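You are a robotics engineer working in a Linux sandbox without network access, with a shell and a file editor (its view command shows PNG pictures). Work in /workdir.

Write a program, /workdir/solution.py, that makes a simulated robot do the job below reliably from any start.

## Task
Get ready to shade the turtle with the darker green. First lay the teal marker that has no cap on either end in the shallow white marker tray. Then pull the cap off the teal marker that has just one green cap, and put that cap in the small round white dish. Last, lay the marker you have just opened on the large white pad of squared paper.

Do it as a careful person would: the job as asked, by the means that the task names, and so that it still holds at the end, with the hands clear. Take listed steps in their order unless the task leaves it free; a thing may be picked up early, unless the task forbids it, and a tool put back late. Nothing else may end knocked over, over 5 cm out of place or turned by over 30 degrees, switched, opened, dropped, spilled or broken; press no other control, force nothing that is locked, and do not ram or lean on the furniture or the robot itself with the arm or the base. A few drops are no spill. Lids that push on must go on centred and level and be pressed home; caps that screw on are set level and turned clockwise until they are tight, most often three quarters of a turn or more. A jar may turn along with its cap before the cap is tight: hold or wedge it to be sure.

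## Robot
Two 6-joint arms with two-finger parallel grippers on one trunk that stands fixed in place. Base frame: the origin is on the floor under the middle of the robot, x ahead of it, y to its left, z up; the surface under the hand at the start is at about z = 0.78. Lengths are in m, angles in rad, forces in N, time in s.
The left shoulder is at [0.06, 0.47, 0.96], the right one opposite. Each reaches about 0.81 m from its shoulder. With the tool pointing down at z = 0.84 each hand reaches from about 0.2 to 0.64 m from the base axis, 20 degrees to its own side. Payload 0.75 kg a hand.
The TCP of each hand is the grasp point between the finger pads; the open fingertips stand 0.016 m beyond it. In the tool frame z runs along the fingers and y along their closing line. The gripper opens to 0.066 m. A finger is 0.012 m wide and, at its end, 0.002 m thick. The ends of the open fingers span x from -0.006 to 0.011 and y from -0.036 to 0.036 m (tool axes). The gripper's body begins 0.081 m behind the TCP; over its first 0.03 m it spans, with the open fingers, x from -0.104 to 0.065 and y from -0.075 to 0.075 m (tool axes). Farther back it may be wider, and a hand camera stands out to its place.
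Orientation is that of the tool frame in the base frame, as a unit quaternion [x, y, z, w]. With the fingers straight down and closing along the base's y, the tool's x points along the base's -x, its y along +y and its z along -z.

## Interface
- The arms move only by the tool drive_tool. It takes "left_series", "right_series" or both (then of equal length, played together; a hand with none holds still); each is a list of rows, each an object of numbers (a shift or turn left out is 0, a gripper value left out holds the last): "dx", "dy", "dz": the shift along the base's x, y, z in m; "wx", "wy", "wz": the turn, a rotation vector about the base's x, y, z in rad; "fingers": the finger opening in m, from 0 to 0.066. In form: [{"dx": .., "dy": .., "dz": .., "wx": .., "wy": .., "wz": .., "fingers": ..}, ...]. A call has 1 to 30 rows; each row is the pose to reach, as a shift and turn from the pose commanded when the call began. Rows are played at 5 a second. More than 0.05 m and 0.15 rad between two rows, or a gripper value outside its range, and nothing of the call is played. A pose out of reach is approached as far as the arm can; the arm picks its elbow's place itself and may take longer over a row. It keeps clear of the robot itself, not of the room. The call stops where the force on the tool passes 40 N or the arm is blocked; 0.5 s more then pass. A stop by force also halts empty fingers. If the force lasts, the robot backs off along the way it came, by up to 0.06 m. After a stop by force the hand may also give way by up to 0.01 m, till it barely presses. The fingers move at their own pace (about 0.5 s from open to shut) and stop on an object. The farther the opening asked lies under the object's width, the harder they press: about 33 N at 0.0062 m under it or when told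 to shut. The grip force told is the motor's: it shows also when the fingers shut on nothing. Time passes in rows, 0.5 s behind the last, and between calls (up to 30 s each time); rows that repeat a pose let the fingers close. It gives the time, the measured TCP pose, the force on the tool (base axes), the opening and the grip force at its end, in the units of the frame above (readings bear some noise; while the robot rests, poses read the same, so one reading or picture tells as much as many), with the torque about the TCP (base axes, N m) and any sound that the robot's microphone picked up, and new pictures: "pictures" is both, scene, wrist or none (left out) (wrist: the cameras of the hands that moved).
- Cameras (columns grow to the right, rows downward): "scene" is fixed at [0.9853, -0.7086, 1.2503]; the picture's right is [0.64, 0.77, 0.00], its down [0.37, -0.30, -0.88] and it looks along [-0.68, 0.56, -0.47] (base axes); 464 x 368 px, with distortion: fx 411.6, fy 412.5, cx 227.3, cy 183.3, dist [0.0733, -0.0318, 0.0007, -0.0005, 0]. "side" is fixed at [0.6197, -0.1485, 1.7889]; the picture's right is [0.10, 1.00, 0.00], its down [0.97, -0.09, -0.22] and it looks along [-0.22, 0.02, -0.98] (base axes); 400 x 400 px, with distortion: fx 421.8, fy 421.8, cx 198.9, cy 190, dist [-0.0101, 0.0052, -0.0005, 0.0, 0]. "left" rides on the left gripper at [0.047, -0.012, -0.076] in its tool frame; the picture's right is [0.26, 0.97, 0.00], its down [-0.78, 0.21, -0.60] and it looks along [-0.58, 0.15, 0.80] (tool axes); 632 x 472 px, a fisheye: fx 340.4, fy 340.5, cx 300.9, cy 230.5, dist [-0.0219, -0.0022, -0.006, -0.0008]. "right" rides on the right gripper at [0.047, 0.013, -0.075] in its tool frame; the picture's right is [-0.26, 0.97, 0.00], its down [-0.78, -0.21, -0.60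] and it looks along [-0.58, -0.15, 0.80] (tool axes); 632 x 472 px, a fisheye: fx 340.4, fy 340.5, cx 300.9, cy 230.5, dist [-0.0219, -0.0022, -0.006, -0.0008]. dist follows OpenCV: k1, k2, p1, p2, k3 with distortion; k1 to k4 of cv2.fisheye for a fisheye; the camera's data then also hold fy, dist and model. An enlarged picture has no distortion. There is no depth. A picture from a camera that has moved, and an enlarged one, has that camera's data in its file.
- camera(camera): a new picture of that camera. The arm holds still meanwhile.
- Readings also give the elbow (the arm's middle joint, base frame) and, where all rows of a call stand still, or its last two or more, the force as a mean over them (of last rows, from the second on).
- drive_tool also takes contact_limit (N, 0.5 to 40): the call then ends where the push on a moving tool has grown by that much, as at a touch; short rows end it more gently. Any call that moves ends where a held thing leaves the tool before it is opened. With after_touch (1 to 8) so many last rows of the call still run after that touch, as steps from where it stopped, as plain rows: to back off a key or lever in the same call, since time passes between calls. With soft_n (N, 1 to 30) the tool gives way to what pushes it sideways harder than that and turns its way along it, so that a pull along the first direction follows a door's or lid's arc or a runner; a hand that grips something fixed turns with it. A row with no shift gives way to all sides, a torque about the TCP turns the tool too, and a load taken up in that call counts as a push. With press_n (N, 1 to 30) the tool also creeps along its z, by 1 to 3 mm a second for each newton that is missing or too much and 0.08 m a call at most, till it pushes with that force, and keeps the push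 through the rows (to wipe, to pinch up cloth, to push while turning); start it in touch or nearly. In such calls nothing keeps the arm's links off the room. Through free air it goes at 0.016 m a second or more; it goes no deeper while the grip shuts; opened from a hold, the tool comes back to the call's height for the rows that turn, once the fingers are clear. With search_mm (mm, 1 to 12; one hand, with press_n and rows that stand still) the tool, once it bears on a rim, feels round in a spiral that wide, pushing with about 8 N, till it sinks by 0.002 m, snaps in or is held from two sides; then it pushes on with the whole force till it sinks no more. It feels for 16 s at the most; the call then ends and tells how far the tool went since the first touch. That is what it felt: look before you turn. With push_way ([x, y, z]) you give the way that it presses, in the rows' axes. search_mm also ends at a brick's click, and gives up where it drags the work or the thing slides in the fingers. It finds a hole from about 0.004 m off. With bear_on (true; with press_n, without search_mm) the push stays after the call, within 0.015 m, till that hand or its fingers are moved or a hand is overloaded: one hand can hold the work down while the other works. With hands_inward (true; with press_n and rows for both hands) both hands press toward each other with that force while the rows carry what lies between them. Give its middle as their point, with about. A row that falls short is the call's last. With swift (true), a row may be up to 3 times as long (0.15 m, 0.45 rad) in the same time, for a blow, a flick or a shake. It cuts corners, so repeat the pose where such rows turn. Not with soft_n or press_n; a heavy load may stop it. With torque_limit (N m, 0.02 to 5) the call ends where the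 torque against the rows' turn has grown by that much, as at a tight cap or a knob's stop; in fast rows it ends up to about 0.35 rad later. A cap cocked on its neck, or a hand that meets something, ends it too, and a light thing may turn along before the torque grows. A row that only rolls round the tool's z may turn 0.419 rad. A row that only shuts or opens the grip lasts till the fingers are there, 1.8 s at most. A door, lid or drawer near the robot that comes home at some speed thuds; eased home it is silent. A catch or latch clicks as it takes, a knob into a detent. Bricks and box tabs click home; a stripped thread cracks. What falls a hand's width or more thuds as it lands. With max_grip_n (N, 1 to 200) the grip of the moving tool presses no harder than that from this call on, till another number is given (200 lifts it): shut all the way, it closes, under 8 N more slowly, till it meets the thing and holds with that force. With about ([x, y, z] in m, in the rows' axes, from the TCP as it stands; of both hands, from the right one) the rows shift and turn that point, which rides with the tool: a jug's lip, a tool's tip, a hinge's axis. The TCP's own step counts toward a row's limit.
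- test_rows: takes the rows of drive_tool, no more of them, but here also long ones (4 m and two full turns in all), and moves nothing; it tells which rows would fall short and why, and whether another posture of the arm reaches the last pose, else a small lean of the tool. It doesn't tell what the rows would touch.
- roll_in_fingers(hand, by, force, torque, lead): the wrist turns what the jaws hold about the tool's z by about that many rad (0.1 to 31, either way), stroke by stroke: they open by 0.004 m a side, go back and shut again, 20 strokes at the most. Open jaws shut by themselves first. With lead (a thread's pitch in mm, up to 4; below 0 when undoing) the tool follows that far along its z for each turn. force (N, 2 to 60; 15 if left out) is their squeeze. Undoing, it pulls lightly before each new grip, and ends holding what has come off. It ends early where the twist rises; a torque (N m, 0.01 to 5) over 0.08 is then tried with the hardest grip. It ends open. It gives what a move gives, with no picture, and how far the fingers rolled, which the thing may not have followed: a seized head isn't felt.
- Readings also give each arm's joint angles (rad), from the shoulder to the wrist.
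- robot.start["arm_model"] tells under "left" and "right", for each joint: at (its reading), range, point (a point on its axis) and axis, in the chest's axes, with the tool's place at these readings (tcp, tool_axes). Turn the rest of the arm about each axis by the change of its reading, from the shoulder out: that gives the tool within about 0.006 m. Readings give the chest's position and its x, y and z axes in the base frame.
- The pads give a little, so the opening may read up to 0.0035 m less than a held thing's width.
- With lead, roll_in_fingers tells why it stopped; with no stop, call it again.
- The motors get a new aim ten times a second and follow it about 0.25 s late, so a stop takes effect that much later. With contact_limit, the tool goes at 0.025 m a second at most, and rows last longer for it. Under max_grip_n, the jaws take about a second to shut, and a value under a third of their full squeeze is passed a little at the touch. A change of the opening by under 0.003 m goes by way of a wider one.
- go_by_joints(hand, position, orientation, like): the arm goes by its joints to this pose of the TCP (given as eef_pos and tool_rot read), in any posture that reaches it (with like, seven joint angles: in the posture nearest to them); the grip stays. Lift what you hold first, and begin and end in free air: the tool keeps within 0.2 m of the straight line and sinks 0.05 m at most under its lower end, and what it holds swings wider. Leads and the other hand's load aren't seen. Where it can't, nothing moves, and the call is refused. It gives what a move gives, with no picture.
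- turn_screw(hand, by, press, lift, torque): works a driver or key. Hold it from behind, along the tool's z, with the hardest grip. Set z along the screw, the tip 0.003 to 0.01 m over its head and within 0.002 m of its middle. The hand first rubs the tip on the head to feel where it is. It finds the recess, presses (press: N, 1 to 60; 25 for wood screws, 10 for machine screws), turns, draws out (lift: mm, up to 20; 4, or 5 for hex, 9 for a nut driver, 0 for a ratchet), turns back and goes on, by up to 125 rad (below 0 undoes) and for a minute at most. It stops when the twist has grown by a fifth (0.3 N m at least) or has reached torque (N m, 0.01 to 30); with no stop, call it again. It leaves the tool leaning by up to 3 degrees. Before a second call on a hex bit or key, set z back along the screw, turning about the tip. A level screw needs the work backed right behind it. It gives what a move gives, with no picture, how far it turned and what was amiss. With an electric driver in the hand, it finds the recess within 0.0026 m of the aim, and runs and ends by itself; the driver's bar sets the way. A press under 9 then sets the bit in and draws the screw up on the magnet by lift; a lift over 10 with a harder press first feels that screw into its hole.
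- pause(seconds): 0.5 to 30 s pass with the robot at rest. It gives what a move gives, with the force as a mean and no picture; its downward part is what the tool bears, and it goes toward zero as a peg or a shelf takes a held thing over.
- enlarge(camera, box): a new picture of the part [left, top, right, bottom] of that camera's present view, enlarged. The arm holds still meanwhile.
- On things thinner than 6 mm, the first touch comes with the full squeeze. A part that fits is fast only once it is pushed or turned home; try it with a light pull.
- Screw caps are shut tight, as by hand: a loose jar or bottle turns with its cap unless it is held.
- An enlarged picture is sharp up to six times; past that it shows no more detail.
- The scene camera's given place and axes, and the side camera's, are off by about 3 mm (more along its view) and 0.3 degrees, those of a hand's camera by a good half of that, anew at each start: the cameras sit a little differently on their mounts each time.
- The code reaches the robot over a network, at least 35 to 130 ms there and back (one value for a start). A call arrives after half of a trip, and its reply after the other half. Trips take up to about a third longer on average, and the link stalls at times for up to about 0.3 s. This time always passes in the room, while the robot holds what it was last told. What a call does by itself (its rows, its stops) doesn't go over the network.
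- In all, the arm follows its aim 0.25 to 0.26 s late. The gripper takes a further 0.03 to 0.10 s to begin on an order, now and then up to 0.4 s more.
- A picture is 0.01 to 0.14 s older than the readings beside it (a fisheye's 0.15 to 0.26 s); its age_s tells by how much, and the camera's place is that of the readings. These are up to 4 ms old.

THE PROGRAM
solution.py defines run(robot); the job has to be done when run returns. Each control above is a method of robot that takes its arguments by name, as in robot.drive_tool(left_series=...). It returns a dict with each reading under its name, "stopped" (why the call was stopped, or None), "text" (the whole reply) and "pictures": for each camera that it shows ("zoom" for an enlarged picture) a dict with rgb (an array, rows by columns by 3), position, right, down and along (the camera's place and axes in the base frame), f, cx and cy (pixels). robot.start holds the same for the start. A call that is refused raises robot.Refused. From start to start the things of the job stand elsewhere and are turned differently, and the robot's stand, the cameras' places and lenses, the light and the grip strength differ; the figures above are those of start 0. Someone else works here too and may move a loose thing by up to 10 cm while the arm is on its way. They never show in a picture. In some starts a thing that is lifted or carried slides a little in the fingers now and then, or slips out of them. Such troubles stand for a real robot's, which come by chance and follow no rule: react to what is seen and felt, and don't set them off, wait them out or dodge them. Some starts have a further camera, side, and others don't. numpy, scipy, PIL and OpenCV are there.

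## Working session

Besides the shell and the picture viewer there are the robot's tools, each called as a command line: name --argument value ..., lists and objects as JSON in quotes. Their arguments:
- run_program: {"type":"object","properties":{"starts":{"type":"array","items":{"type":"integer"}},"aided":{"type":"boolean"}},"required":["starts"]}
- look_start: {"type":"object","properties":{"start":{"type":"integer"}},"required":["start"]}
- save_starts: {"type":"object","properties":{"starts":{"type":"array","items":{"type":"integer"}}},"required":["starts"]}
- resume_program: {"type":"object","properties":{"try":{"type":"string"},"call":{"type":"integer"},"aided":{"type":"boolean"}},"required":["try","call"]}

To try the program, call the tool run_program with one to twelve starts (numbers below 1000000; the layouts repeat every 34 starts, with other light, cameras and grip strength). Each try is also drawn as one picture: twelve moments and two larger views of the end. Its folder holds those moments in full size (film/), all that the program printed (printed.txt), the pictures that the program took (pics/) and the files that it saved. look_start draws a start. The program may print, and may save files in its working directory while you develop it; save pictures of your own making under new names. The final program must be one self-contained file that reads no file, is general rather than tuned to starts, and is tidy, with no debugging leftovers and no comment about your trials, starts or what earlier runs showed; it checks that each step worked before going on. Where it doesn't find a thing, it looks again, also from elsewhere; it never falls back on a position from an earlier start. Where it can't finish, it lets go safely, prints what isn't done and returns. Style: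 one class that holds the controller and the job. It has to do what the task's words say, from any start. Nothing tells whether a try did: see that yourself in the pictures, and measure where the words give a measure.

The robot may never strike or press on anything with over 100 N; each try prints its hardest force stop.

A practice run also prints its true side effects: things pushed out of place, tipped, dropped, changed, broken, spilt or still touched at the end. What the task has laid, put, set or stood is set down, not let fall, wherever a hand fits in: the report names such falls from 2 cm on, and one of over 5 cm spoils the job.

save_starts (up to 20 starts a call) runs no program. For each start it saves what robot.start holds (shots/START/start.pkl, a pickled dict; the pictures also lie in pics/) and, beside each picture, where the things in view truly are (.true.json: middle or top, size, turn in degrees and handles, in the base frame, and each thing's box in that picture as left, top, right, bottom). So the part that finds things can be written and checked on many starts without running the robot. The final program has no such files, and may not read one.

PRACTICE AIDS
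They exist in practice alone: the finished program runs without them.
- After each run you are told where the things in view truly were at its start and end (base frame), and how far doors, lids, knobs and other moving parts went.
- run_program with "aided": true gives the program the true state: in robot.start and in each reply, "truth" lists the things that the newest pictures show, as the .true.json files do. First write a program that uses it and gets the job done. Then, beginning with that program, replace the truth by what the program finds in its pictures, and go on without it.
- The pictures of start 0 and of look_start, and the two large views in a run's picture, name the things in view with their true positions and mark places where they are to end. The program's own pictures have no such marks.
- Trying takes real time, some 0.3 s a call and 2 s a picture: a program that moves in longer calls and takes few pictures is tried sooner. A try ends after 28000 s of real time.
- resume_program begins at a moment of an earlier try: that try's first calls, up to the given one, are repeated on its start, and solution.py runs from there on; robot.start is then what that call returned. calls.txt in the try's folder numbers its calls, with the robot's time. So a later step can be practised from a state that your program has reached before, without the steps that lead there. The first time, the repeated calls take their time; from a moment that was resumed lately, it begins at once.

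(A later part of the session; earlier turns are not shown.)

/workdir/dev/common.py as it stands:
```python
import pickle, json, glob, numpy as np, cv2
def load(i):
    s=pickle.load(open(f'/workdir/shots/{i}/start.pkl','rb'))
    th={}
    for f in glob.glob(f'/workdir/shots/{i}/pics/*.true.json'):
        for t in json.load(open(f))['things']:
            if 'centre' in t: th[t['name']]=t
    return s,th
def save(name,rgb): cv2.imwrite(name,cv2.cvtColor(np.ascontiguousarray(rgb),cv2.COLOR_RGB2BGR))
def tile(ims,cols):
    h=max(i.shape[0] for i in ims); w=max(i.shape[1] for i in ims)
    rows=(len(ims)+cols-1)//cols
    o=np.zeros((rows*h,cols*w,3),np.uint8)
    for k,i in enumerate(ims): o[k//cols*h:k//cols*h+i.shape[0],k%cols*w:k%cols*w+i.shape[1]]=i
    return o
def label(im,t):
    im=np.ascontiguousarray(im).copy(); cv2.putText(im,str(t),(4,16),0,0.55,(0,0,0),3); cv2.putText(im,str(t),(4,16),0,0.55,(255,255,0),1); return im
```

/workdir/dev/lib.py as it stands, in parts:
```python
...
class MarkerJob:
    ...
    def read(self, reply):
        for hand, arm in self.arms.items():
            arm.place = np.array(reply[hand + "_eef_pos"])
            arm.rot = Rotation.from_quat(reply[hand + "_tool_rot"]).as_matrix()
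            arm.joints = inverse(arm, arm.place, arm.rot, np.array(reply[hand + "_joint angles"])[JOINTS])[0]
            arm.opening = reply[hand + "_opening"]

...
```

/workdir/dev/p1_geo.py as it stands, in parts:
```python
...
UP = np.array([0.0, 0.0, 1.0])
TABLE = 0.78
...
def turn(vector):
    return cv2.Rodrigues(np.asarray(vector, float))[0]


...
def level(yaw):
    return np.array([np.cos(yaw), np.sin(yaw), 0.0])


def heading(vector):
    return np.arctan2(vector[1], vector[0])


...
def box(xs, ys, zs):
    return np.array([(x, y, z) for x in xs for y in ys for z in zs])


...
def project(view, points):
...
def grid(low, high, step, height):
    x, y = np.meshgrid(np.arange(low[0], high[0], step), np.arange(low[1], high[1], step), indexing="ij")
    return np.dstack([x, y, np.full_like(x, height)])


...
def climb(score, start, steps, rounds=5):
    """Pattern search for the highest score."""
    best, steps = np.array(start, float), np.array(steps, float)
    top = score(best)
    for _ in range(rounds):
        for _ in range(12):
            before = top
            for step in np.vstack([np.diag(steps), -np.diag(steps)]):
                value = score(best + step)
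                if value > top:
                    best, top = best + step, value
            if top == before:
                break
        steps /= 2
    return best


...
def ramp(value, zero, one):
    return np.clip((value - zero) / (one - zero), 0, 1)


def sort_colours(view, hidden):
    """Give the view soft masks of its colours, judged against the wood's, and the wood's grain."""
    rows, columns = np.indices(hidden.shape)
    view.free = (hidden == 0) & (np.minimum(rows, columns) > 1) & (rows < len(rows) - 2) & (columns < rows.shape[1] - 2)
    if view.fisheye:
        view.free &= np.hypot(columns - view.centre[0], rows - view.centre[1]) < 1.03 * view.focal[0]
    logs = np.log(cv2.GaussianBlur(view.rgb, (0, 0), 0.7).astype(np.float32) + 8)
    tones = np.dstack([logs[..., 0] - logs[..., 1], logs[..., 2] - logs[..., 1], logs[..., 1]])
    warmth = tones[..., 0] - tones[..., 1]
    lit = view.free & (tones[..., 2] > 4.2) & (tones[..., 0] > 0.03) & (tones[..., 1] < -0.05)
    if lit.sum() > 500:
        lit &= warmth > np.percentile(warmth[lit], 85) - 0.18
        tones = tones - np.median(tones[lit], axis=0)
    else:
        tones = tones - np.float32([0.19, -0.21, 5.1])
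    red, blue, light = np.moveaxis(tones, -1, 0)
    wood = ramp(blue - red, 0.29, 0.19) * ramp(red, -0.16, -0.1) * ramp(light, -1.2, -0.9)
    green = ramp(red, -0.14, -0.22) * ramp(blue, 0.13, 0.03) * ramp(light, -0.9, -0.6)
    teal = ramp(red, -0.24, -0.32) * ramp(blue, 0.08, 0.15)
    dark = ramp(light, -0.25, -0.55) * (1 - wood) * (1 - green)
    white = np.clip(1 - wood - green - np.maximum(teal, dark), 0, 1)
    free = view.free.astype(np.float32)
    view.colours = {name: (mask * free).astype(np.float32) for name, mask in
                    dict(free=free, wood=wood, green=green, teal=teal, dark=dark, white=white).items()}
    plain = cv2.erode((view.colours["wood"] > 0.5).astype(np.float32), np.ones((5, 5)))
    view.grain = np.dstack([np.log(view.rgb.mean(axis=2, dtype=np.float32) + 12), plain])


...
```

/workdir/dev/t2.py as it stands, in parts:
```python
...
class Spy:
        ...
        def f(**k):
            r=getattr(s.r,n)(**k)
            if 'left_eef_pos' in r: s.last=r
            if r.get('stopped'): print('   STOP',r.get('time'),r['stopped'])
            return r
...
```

```bash
cd /workdir/dev && python3 - <<'E'
g=open('p1_geo.py').read()
old=g[g.index("    green = ramp(red, -0.14"):g.index("    free = view.free.astype")]
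new='''    green = ramp(red, -0.14, -0.22) * ramp(blue, 0.13, 0.03) * ramp(light, -0.9, -0.6)
    teal = ramp(red, -0.24, -0.32) * ramp(blue, 0.08, 0.15) * ramp(light, 0.3, 0.1)
    rest = np.clip(1 - wood - green - teal, 0, 1)
    dark, white = rest * ramp(light, -0.25, -0.55), rest * ramp(light, -0.55, -0.25)
'''
g=g.replace(old,new)
open('p1_geo.py','w').write(g)
E
cat > p2_see.py <<'E'


# ---------------------------------------------------------------- the things, and finding them

def circle(radius, centre=(0, 0, 0)):
    return np.array([radius * level(angle) for angle in np.arange(24) * np.pi / 12]) + centre


def rod(*sections):
    """A round piece along x, from (x, radius) pairs."""
    return np.vstack([circle(radius, (0, 0, x))[::3, ::-1] for x, radius in sections])


# A shape is convex pieces in layers, each layer of one colour. Its checks name a piece, colours and
# the least and largest share that these may have there. Its origin lies `rest` above what it stands on.
LAYERS = {"ink": dict(teal=1, dark=1, white=0.4, wood=0, green=0),
          "green": dict(green=1, white=0.2, wood=0, teal=0),
          "white": dict(white=1, teal=1, green=1, wood=0)}
THICK, HALF_LENGTH, CAP_AT = 0.013, 0.072, 0.0615
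BACK = np.array([-1, 1, 1])
BODY = box((-0.044, 0.044), (-THICK / 2, THICK / 2), (-THICK / 2, THICK / 2))
NECK, NIB = rod((0.044, 0.0048), (0.056, 0.0045), (0.062, 0.0025)), rod((0.062, 0.0022), (HALF_LENGTH, 0))
CAP = box((-0.0175, 0.0175), (-0.007, 0.007), (-THICK / 2, THICK / 2))
CAP_ON = CAP + [CAP_AT, 0, 0]
BARE_END = [(rod((0.05, 0.003), (0.059, 0.002)), ("teal", "dark"), 0.5, 1), (CAP_ON, ("green",), 0, 0.3)]
BARE_BACK = [(part * BACK, *rule) for part, *rule in BARE_END] + [(BODY, ("teal",), 0.15, 1)]
PAD_HALF, STRIP_YAW, STRIP_MIDDLE, STRIP_HALF = 0.094, np.radians(37), np.array([-0.0315, -0.004, 0]), 0.0315
STRIP = box((-0.105, 0.105), (-STRIP_HALF, STRIP_HALF), (0,)) @ turn(STRIP_YAW * UP).T + STRIP_MIDDLE
TURTLE = circle(0.017, (0.015, 0.03, 0))
TRAY_HALF, TRAY_LANE = np.array([0.1, 0.085]), np.array([0.052, 0, 0])
TRAY_MARKERS = [BODY[:, [1, 0, 2]] + [x, 0, 0] for x in (-0.082, -0.042, -0.002)]
BOWL = np.vstack([circle(0.0445), circle(0.036, (0, 0, -0.018)), circle(0.024, (0, 0, -0.033))])

BARE = Record(rest=THICK / 2, grain=0.007, turns=36, checks=BARE_END + BARE_BACK,
              layers=dict(ink=[BODY, NECK, NECK * BACK], green=[NIB, NIB * BACK]))
SHAPES = {
    "bare marker": BARE,
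    "opened marker": BARE,
    "capped marker": Record(rest=THICK / 2, grain=0.007, turns=72, checks=BARE_BACK + [(CAP_ON, ("green",), 0.4, 1)],
                            layers=dict(ink=[BODY, NECK * BACK], green=[CAP_ON, NIB * BACK])),
    "cap": Record(rest=THICK / 2, grain=0.007, turns=36, layers=dict(green=[CAP]),
                  checks=[(CAP, ("green",), 0.4, 1)] + [(CAP + [x, 0, 0], ("teal", "green"), 0, 0.4) for x in (-0.04, 0.04)]),
    "tray": Record(rest=0.011, grain=0.01, turns=72, checks=[(part, ("teal", "dark"), 0.15, 1) for part in TRAY_MARKERS[1:]],
                   layers=dict(white=[box((-0.105, 0.105), (-0.09, 0.09), (0, -0.009))], ink=TRAY_MARKERS)),
    "pad": Record(rest=0.004, grain=0.01, turns=72, checks=[(TURTLE, ("green", "teal"), 0.25, 1)],
                  layers=dict(white=[box((-PAD_HALF, PAD_HALF), (-PAD_HALF, PAD_HALF), (0,)), STRIP], green=[TURTLE])),
    "dish": Record(rest=0.033, grain=0.01, turns=1, checks=[(BOWL, ("white",), 0.5, 1)], layers=dict(white=[BOWL])),
}


def contrast(value, known, blur):
    """How far each value stands out from the known values around it."""
    return value - known * cv2.GaussianBlur(value, (0, 0), blur) / (cv2.GaussianBlur(known, (0, 0), blur) + 1e-3)


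def make_sight(view, shape, middle, radius, step):
    """What a view shows about a point, redrawn on a level plane, with the contrast for each layer."""
    count = int((radius + max(np.linalg.norm(part, axis=1).max() for parts in shape.layers.values() for part in parts)) / step)
    points = grid(middle - count * step, middle + (count + 0.5) * step, step, middle[2])
    pixels = project(view, points)
    sight = Record(eye=view.place, corner=points[0, 0], step=step, blur=shape.grain / step, known={}, contrast={},
                   colours={name: cv2.remap(mask, pixels, None, cv2.INTER_LINEAR) for name, mask in view.colours.items()})
    for layer in shape.layers:
        sight.known[layer] = sum(sight.colours[name] for name in LAYERS[layer])
        value = sum(sight.colours[name] * share for name, share in LAYERS[layer].items())
        sight.contrast[layer] = contrast(value, sight.known[layer], sight.blur)
    return sight


def cover(sight, parts, place, axes):
    """The cells of a sight that these pieces of a thing would cover."""
    mask = np.zeros(sight.colours["free"].shape, np.uint8)
    for part in parts:
        rays = place + part @ axes.T - sight.eye
        cells = (sight.eye + rays * ((sight.corner[2] - sight.eye[2]) / rays[:, 2:]) - sight.corner) / sight.step
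        cv2.fillConvexPoly(mask, cv2.convexHull(np.round(cells[:, 1::-1] * 16).astype(np.int32)), 1, cv2.LINE_8, 4)
    return mask


def agreement(sights, shape, place, axes):
    """The area, in square cm, over which the sights bear out the shape at this pose."""
    return sum(sight.contrast[layer][cover(sight, parts, place, axes) > 0].sum() * (100 * sight.step) ** 2
               for sight in sights for layer, parts in shape.layers.items())


def judge(sights, shape, place, axes):
    """A thing at this pose: how well it matches, how much of it is seen, and which checks hold."""
    ideal, whole = np.zeros(len(sights)), np.zeros(len(sights))
    for k, sight in enumerate(sights):
        for layer, parts in shape.layers.items():
            mask, known = cover(sight, parts, place, axes).astype(np.float32), sight.known[layer]
            ideal[k] += (contrast(mask * known, known, sight.blur) * mask).sum() * (100 * sight.step) ** 2
            whole[k] += (contrast(mask, np.ones_like(mask), sight.blur) * mask).sum() * (100 * sight.step) ** 2
    verdicts = []
    for part, colours, least, most in shape.checks:
        covers = [(sight.colours, cover(sight, [part], place, axes)) for sight in sights]
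        seen = sum(cv2.mean(shown["free"], mask)[0] for shown, mask in covers)
        share = sum(cv2.mean(shown[name], mask)[0] for shown, mask in covers for name in colours) / (seen + 1e-6)
        if seen > 0.2:
            verdicts.append(least <= share <= most + 0.01)
    return Record(place=place, axes=axes, match=agreement(sights, shape, place, axes) / (ideal.sum() + 1e-6),
                  seen=1 - np.prod(1 - ideal / (whole + 1e-6)), sound=all(verdicts), checked=len(verdicts) == len(shape.checks))


def fit(views, shape, place, axes, freedom):
    """The pose near this one at which the shape suits the views best.

    freedom: how far it may be off along and about its own axes.
    """
    sights = [make_sight(view, shape, place, 0.035, shape.grain / 10) for view in views]

    def pose(change):
        return place + axes @ (change * freedom)[:3], axes @ turn((change * freedom)[3:])

    change = climb(lambda change: agreement(sights, shape, *pose(change)) - 0.02 * change @ change,
                   np.zeros(6), 0.5 * (np.array(freedom) > 0), 5)
    return judge(sights, shape, *pose(change))


def candidates(views, shape, middle, radius):
    """The few poses within this radius at which a lying thing suits the views best."""
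    sights = [make_sight(view, shape, middle, radius, shape.grain * 0.35) for view in views]
    step, yaws = sights[0].step, np.radians(5) * np.arange(shape.turns)
    scores = np.array([sum(cv2.filter2D(sight.contrast[layer], -1, kernel(cover(sight, parts, middle, turn(yaw * UP))),
                                        borderType=cv2.BORDER_CONSTANT)
                           for sight in sights for layer, parts in shape.layers.items()) for yaw in yaws])
    best = scores.max(axis=0)
    places = sights[0].corner + np.dstack([*np.indices(best.shape), np.zeros(best.shape)]) * step
    best[np.linalg.norm(places - middle, axis=2) > radius] = 0
    first = best.max()
    for _ in range(5):
        cell = np.unravel_index(best.argmax(), best.shape)
        if best[cell] <= 0.35 * first:
            return
        yield fit(views, shape, places[cell], turn(yaws[scores[:, cell[0], cell[1]].argmax()] * UP),
                  [0.008, 0.008, 0, 0, 0, 0.08 * (shape.turns > 1)])
        best[np.linalg.norm(places - places[cell], axis=2) < 0.035] = 0


def kernel(mask):
    """The middle of a mask, without its empty border."""
    centre = len(mask) // 2
    half = np.abs(np.argwhere(mask) - centre).max(initial=0)
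    return mask[centre - half:centre + half + 1, centre - half:centre + half + 1].astype(np.float32)
E
python3 - <<'E'
s=open('/workdir/dev/p1_geo.py').read()
s=s.replace("for step in np.vstack([np.diag(steps), -np.diag(steps)]):","for step in np.vstack([np.diag(steps)[steps > 0], -np.diag(steps)[steps > 0]]):")
open('/workdir/dev/p1_geo.py','w').write(s)
E
cat p1_geo.py p2_see.py > lib.py
cat > s1.py <<'E'
import pickle,time,sys
from common import *
from lib import *
np.set_printoptions(precision=1,suppress=True,linewidth=200)
V=pickle.load(open('../runs/006_start0/views.pkl','rb'))
TN={'bare marker':'light green marker','capped marker':'dark green marker','cap':'dark green brush tip cap','tray':'marker tray','pad':'grid paper pad','dish':'bead dish'}
for k,names in ((0,'bare marker,tray,pad'),(1,'dish,capped marker'),(2,'dish,capped marker'),(3,'tray,pad,capped marker'),(5,'bare marker,capped marker,tray'),(6,'bare marker'),(7,'bare marker'),(8,'bare marker'),(11,'tray'),(12,'tray'),(13,'tray,bare marker'),(14,'capped marker,bare marker'),(15,'capped marker'),(16,'capped marker,bare marker'),(28,'dish'),(29,'dish'),(30,'dish,cap'),(31,'pad'),(32,'pad'),(33,'pad'),(34,'bare marker')):
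    v=Record(**V[k]['v']); sort_colours(v,(~v.free).astype(np.uint8))
    for n in names.split(','):
        c=np.array(V[k]['truth'][TN[n]]['centre']); m=np.r_[c[:2]+[.03,-.02],TABLE+SHAPES[n].rest]
        t=time.time(); C=list(candidates([v],SHAPES[n],m,.15)); t=time.time()-t
        print(k,n,f'{t:.1f}s',' | '.join(f"{(f.place-c)[:2]*1000} {np.degrees(heading(f.axes[:,0])):.0f} m{f.match:.2f} s{f.seen:.2f} {'ok' if f.sound else 'NO'}{'' if f.checked else '?'}" for f in C))
E
python3 s1.py
```

```text
0 bare marker 1.8s [  2.  -10.9] 90 m0.66 s0.99 NO | [  1.9 -11.9] 90 m0.66 s0.99 NO | [  2.  -10.4] 90 m0.66 s0.99 NO | [  2.6 -44.7] 92 m0.40 s1.00 NO
0 tray 3.0s [1.8 3.5] 90 m0.67 s0.95 ok | [ 1.  42.7] 90 m0.42 s0.92 NO | [  1.8 -80.5] -90 m0.37 s0.93 ok | [  1.3 -36.3] 90 m0.35 s0.95 ok | [-41.2   2.7] 91 m0.32 s0.83 ok
0 pad 2.8s [0.5 2.7] 1 m0.74 s0.71 ok | [ -19.5 -149. ] -178 m0.26 s1.00 NO | [38.   3.5] -179 m0.27 s0.81 NO | [74.7  4. ] -180 m0.25 s0.87 NO | [116.2   3.7] 180 m0.23 s0.94 NO
1 dish 0.0s [ 1.7 -5.7] 0 m0.94 s0.90 ok
1 capped marker 3.0s [ -76.4 -132.6] 93 m0.32 s0.79 NO? | [ -79.  -101.2] 94 m0.21 s0.96 NO | [-80.1 -87.7] 94 m0.19 s0.96 NO | [171.8  34.1] 26 m0.17 s0.49 NO?
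2 dish 0.0s [ 1.5 -6.7] 0 m0.94 s0.80 ok
2 capped marker 3.3s [  1.3 -19.8] 91 m0.64 s0.48 ok? | [  4.7 -56.4] -84 m0.29 s0.90 NO | [  5.7 -64.2] -83 m0.27 s0.95 NO | [ -76.9 -126.9] 91 m0.28 s0.75 NO? | [  3.8 -19. ] 88 m0.68 s0.46 ok?
3 tray 3.1s [ 3.  -1.8] 90 m0.60 s0.68 ok | [  4. -85.] -89 m0.31 s0.71 ok | [  3.7 -41.3] 91 m0.27 s0.74 ok | [ 3.4 -1.8] 90 m0.60 s0.68 ok | [ 2.5 38.2] 90 m0.37 s0.60 NO
3 pad 3.1s [ 1.  -2.3] 1 m0.78 s0.85 ok | [ 1.5 -1.3] -180 m0.53 s0.86 NO | [46.3 -1.8] -180 m0.31 s0.98 NO | [ 1. -2.] 180 m0.52 s0.86 NO | [96.3 -1.9] 180 m0.27 s0.99 NO
3 capped marker 3.3s [  3.  -18.8] 90 m0.64 s0.98 ok | [  3.  -18.3] 90 m0.64 s0.98 ok | [  3.  -20.3] 90 m0.62 s0.98 ok | [  4.  104.4] -91 m0.21 s0.97 NO
5 bare marker 1.9s [  3.5 -17.6] 90 m0.88 s1.00 ok | [ 83.4 107.8] 89 m0.67 s0.91 NO | [83.4 86.1] 91 m0.73 s0.76 NO? | [  3.5 -17.8] 90 m0.88 s1.00 ok | [  3.3 -17.2] 90 m0.88 s1.00 ok
5 capped marker 3.6s [  3.1 -18.8] 90 m0.76 s0.87 ok? | [ -76.4 -137.4] 90 m0.62 s0.99 NO | [  3.5 -17.8] 90 m0.75 s0.87 ok | [  3.5 -33.3] -88 m0.73 s0.62 NO? | [ -76.4 -122.6] 90 m0.55 s1.00 NO
5 tray 3.2s [ 3.8 -2.3] 90 m0.57 s0.97 ok | [  3.5 -84.3] -90 m0.35 s0.90 ok | [  3.5 -40.8] 90 m0.31 s0.97 ok | [ 3.  40.7] 90 m0.36 s0.95 NO | [-40.2  -2.5] 91 m0.27 s0.80 ok
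6 bare marker 2.0s [  3.5 -17.6] 90 m0.89 s1.00 ok | [  3.5 -17.5] 90 m0.89 s1.00 ok | [  3.3 -17.2] 90 m0.90 s1.00 ok | [ 83.9 101.5] 89 m0.76 s0.39 ok? | [ 2.9 11.2] 91 m0.55 s1.00 NO
7 bare marker 2.0s [  3.3 -17.6] 90 m0.87 s0.99 ok | [  3.3 -17.5] 90 m0.87 s0.99 ok | [  3.3 -16.6] 90 m0.87 s0.99 ok | [3.  5.9] 92 m0.59 s0.96 NO | [  3.3 -43.3] 90 m0.58 s1.00 NO
8 bare marker 2.0s [  3.5 -17.6] 90 m0.86 s0.98 ok | [  3.1 -17.3] 90 m0.85 s0.98 ok | [  3.1 -15.8] 90 m0.84 s0.98 ok | [3.2 4.7] 91 m0.68 s0.84 NO | [  3.8 -41.5] 91 m0.55 s0.99 NO
11 tray 3.2s [ 3.8 -0.8] 90 m0.62 s0.47 ok | [  5.3 -81. ] -89 m0.41 s0.47 ok | [-38.3  -0.8] 90 m0.30 s0.62 ok | [  3. -43.] -90 m0.39 s0.46 ok | [ 0.8 43.4] 93 m0.38 s0.45 ok
12 tray 3.2s [ 3.1 -0.4] 91 m0.58 s0.33 ok | [  5.8 -81.5] -88 m0.41 s0.34 ok | [ 1.1 43.4] 92 m0.30 s0.45 ok | [  3.8 -41.2] -89 m0.34 s0.37 ok | [-13.2  88.3] 101 m0.23 s0.37 NO
13 tray 3.2s [ 3.3 -1.5] 90 m0.66 s0.69 ok | [ 3. 40.] 90 m0.41 s0.74 ok | [  3.5 -43.5] -90 m0.35 s0.82 ok | [  4.  -84.5] -89 m0.37 s0.71 ok | [ 3.3 90. ] 90 m0.26 s0.78 NO
13 bare marker 1.9s [17.8 -1.9] -0 m0.51 s1.00 ok | [ 20.9 -56.8] 2 m0.29 s1.00 NO | [-10.  -55.8] -4 m0.29 s1.00 NO | [19.5 -1.9] -0 m0.51 s1.00 ok | [16.  -1.9] -0 m0.50 s1.00 ok
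14 capped marker 3.0s [  3.3 -17.8] 90 m0.88 s1.00 ok | [  3.3 -17.8] 90 m0.88 s1.00 ok | [  3.  -33.8] -90 m0.57 s1.00 NO
14 bare marker 1.7s [35.9 48.2] -0 m0.19 s0.48 NO? | [169.8  37.2] 40 m0.21 s0.33 NO? | [92.2 42.4] 165 m0.11 s0.62 NO | [141.7  13.3] 46 m0.16 s0.37 NO? | [103.6   6.2] 116 m0.20 s0.21 NO?
15 capped marker 3.0s [  3.5 -17.6] 90 m0.85 s0.87 ok | [  3.3 -31.6] -90 m0.55 s0.99 NO | [  3.3 -17.8] 90 m0.85 s0.87 ok
16 capped marker 3.1s [  3.5 -18. ] 90 m0.81 s0.79 ok | [  3.5 -17.8] 90 m0.82 s0.79 ok | [  3.5 -31.8] -90 m0.53 s0.98 NO | [  3.4 -41.2] -90 m0.44 s0.99 NO
16 bare marker 1.4s [  3.3 126.3] 80 m0.02 s0.08 ok? | [ 39.4 129.1] 135 m-0.00 s0.06 ok?
28 dish 0.0s [ 4.3 -3.5] 0 m0.96 s0.62 ok
29 dish 0.0s [ 5.3 -3. ] 0 m0.96 s0.49 ok
30 dish 0.0s [ 4.3 -3.3] 0 m0.96 s0.88 ok
30 cap 0.4s [ 4.3 -4.3] 90 m0.71 s1.00 ok
31 pad 2.6s [ 1.5 -3.3] 0 m0.74 s0.50 ok | [-31.5  -3.5] -179 m0.43 s0.40 NO | [-69.7  -4. ] -179 m0.43 s0.37 ok? | [41.3 37. ] -40 m0.35 s0.37 NO | [ 1.5 -3.5] -90 m0.53 s0.47 NO
32 pad 2.7s [ 1.3 -3.5] 0 m0.70 s0.45 ok | [41.3 37. ] -40 m0.42 s0.31 ok? | [ 2.1 36.7] -92 m0.30 s0.41 ok | [ 1.  -3.5] -90 m0.51 s0.40 NO | [-36.6 -43.9] 141 m0.26 s0.41 ok?
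33 pad 2.9s [ 1.5 -3. ] 1 m0.78 s0.72 ok | [-30.5  -3.3] -179 m0.46 s0.75 NO | [ 2.  -3.3] -179 m0.53 s0.70 ok | [-27.5  -3.3] -179 m0.48 s0.74 NO | [ -0.6 -41.4] -128 m0.22 s0.81 NO
34 bare marker 1.9s [17.8 -2.8] -0 m0.47 s1.00 ok | [ 20.2 -56.8] 1 m0.29 s1.00 NO | [  6.5 -98.2] 0 m0.28 s1.00 NO | [-12.  -56.3] -4 m0.29 s1.00 NO | [-12.9 -98.5] 6 m0.27 s1.00 NO
```

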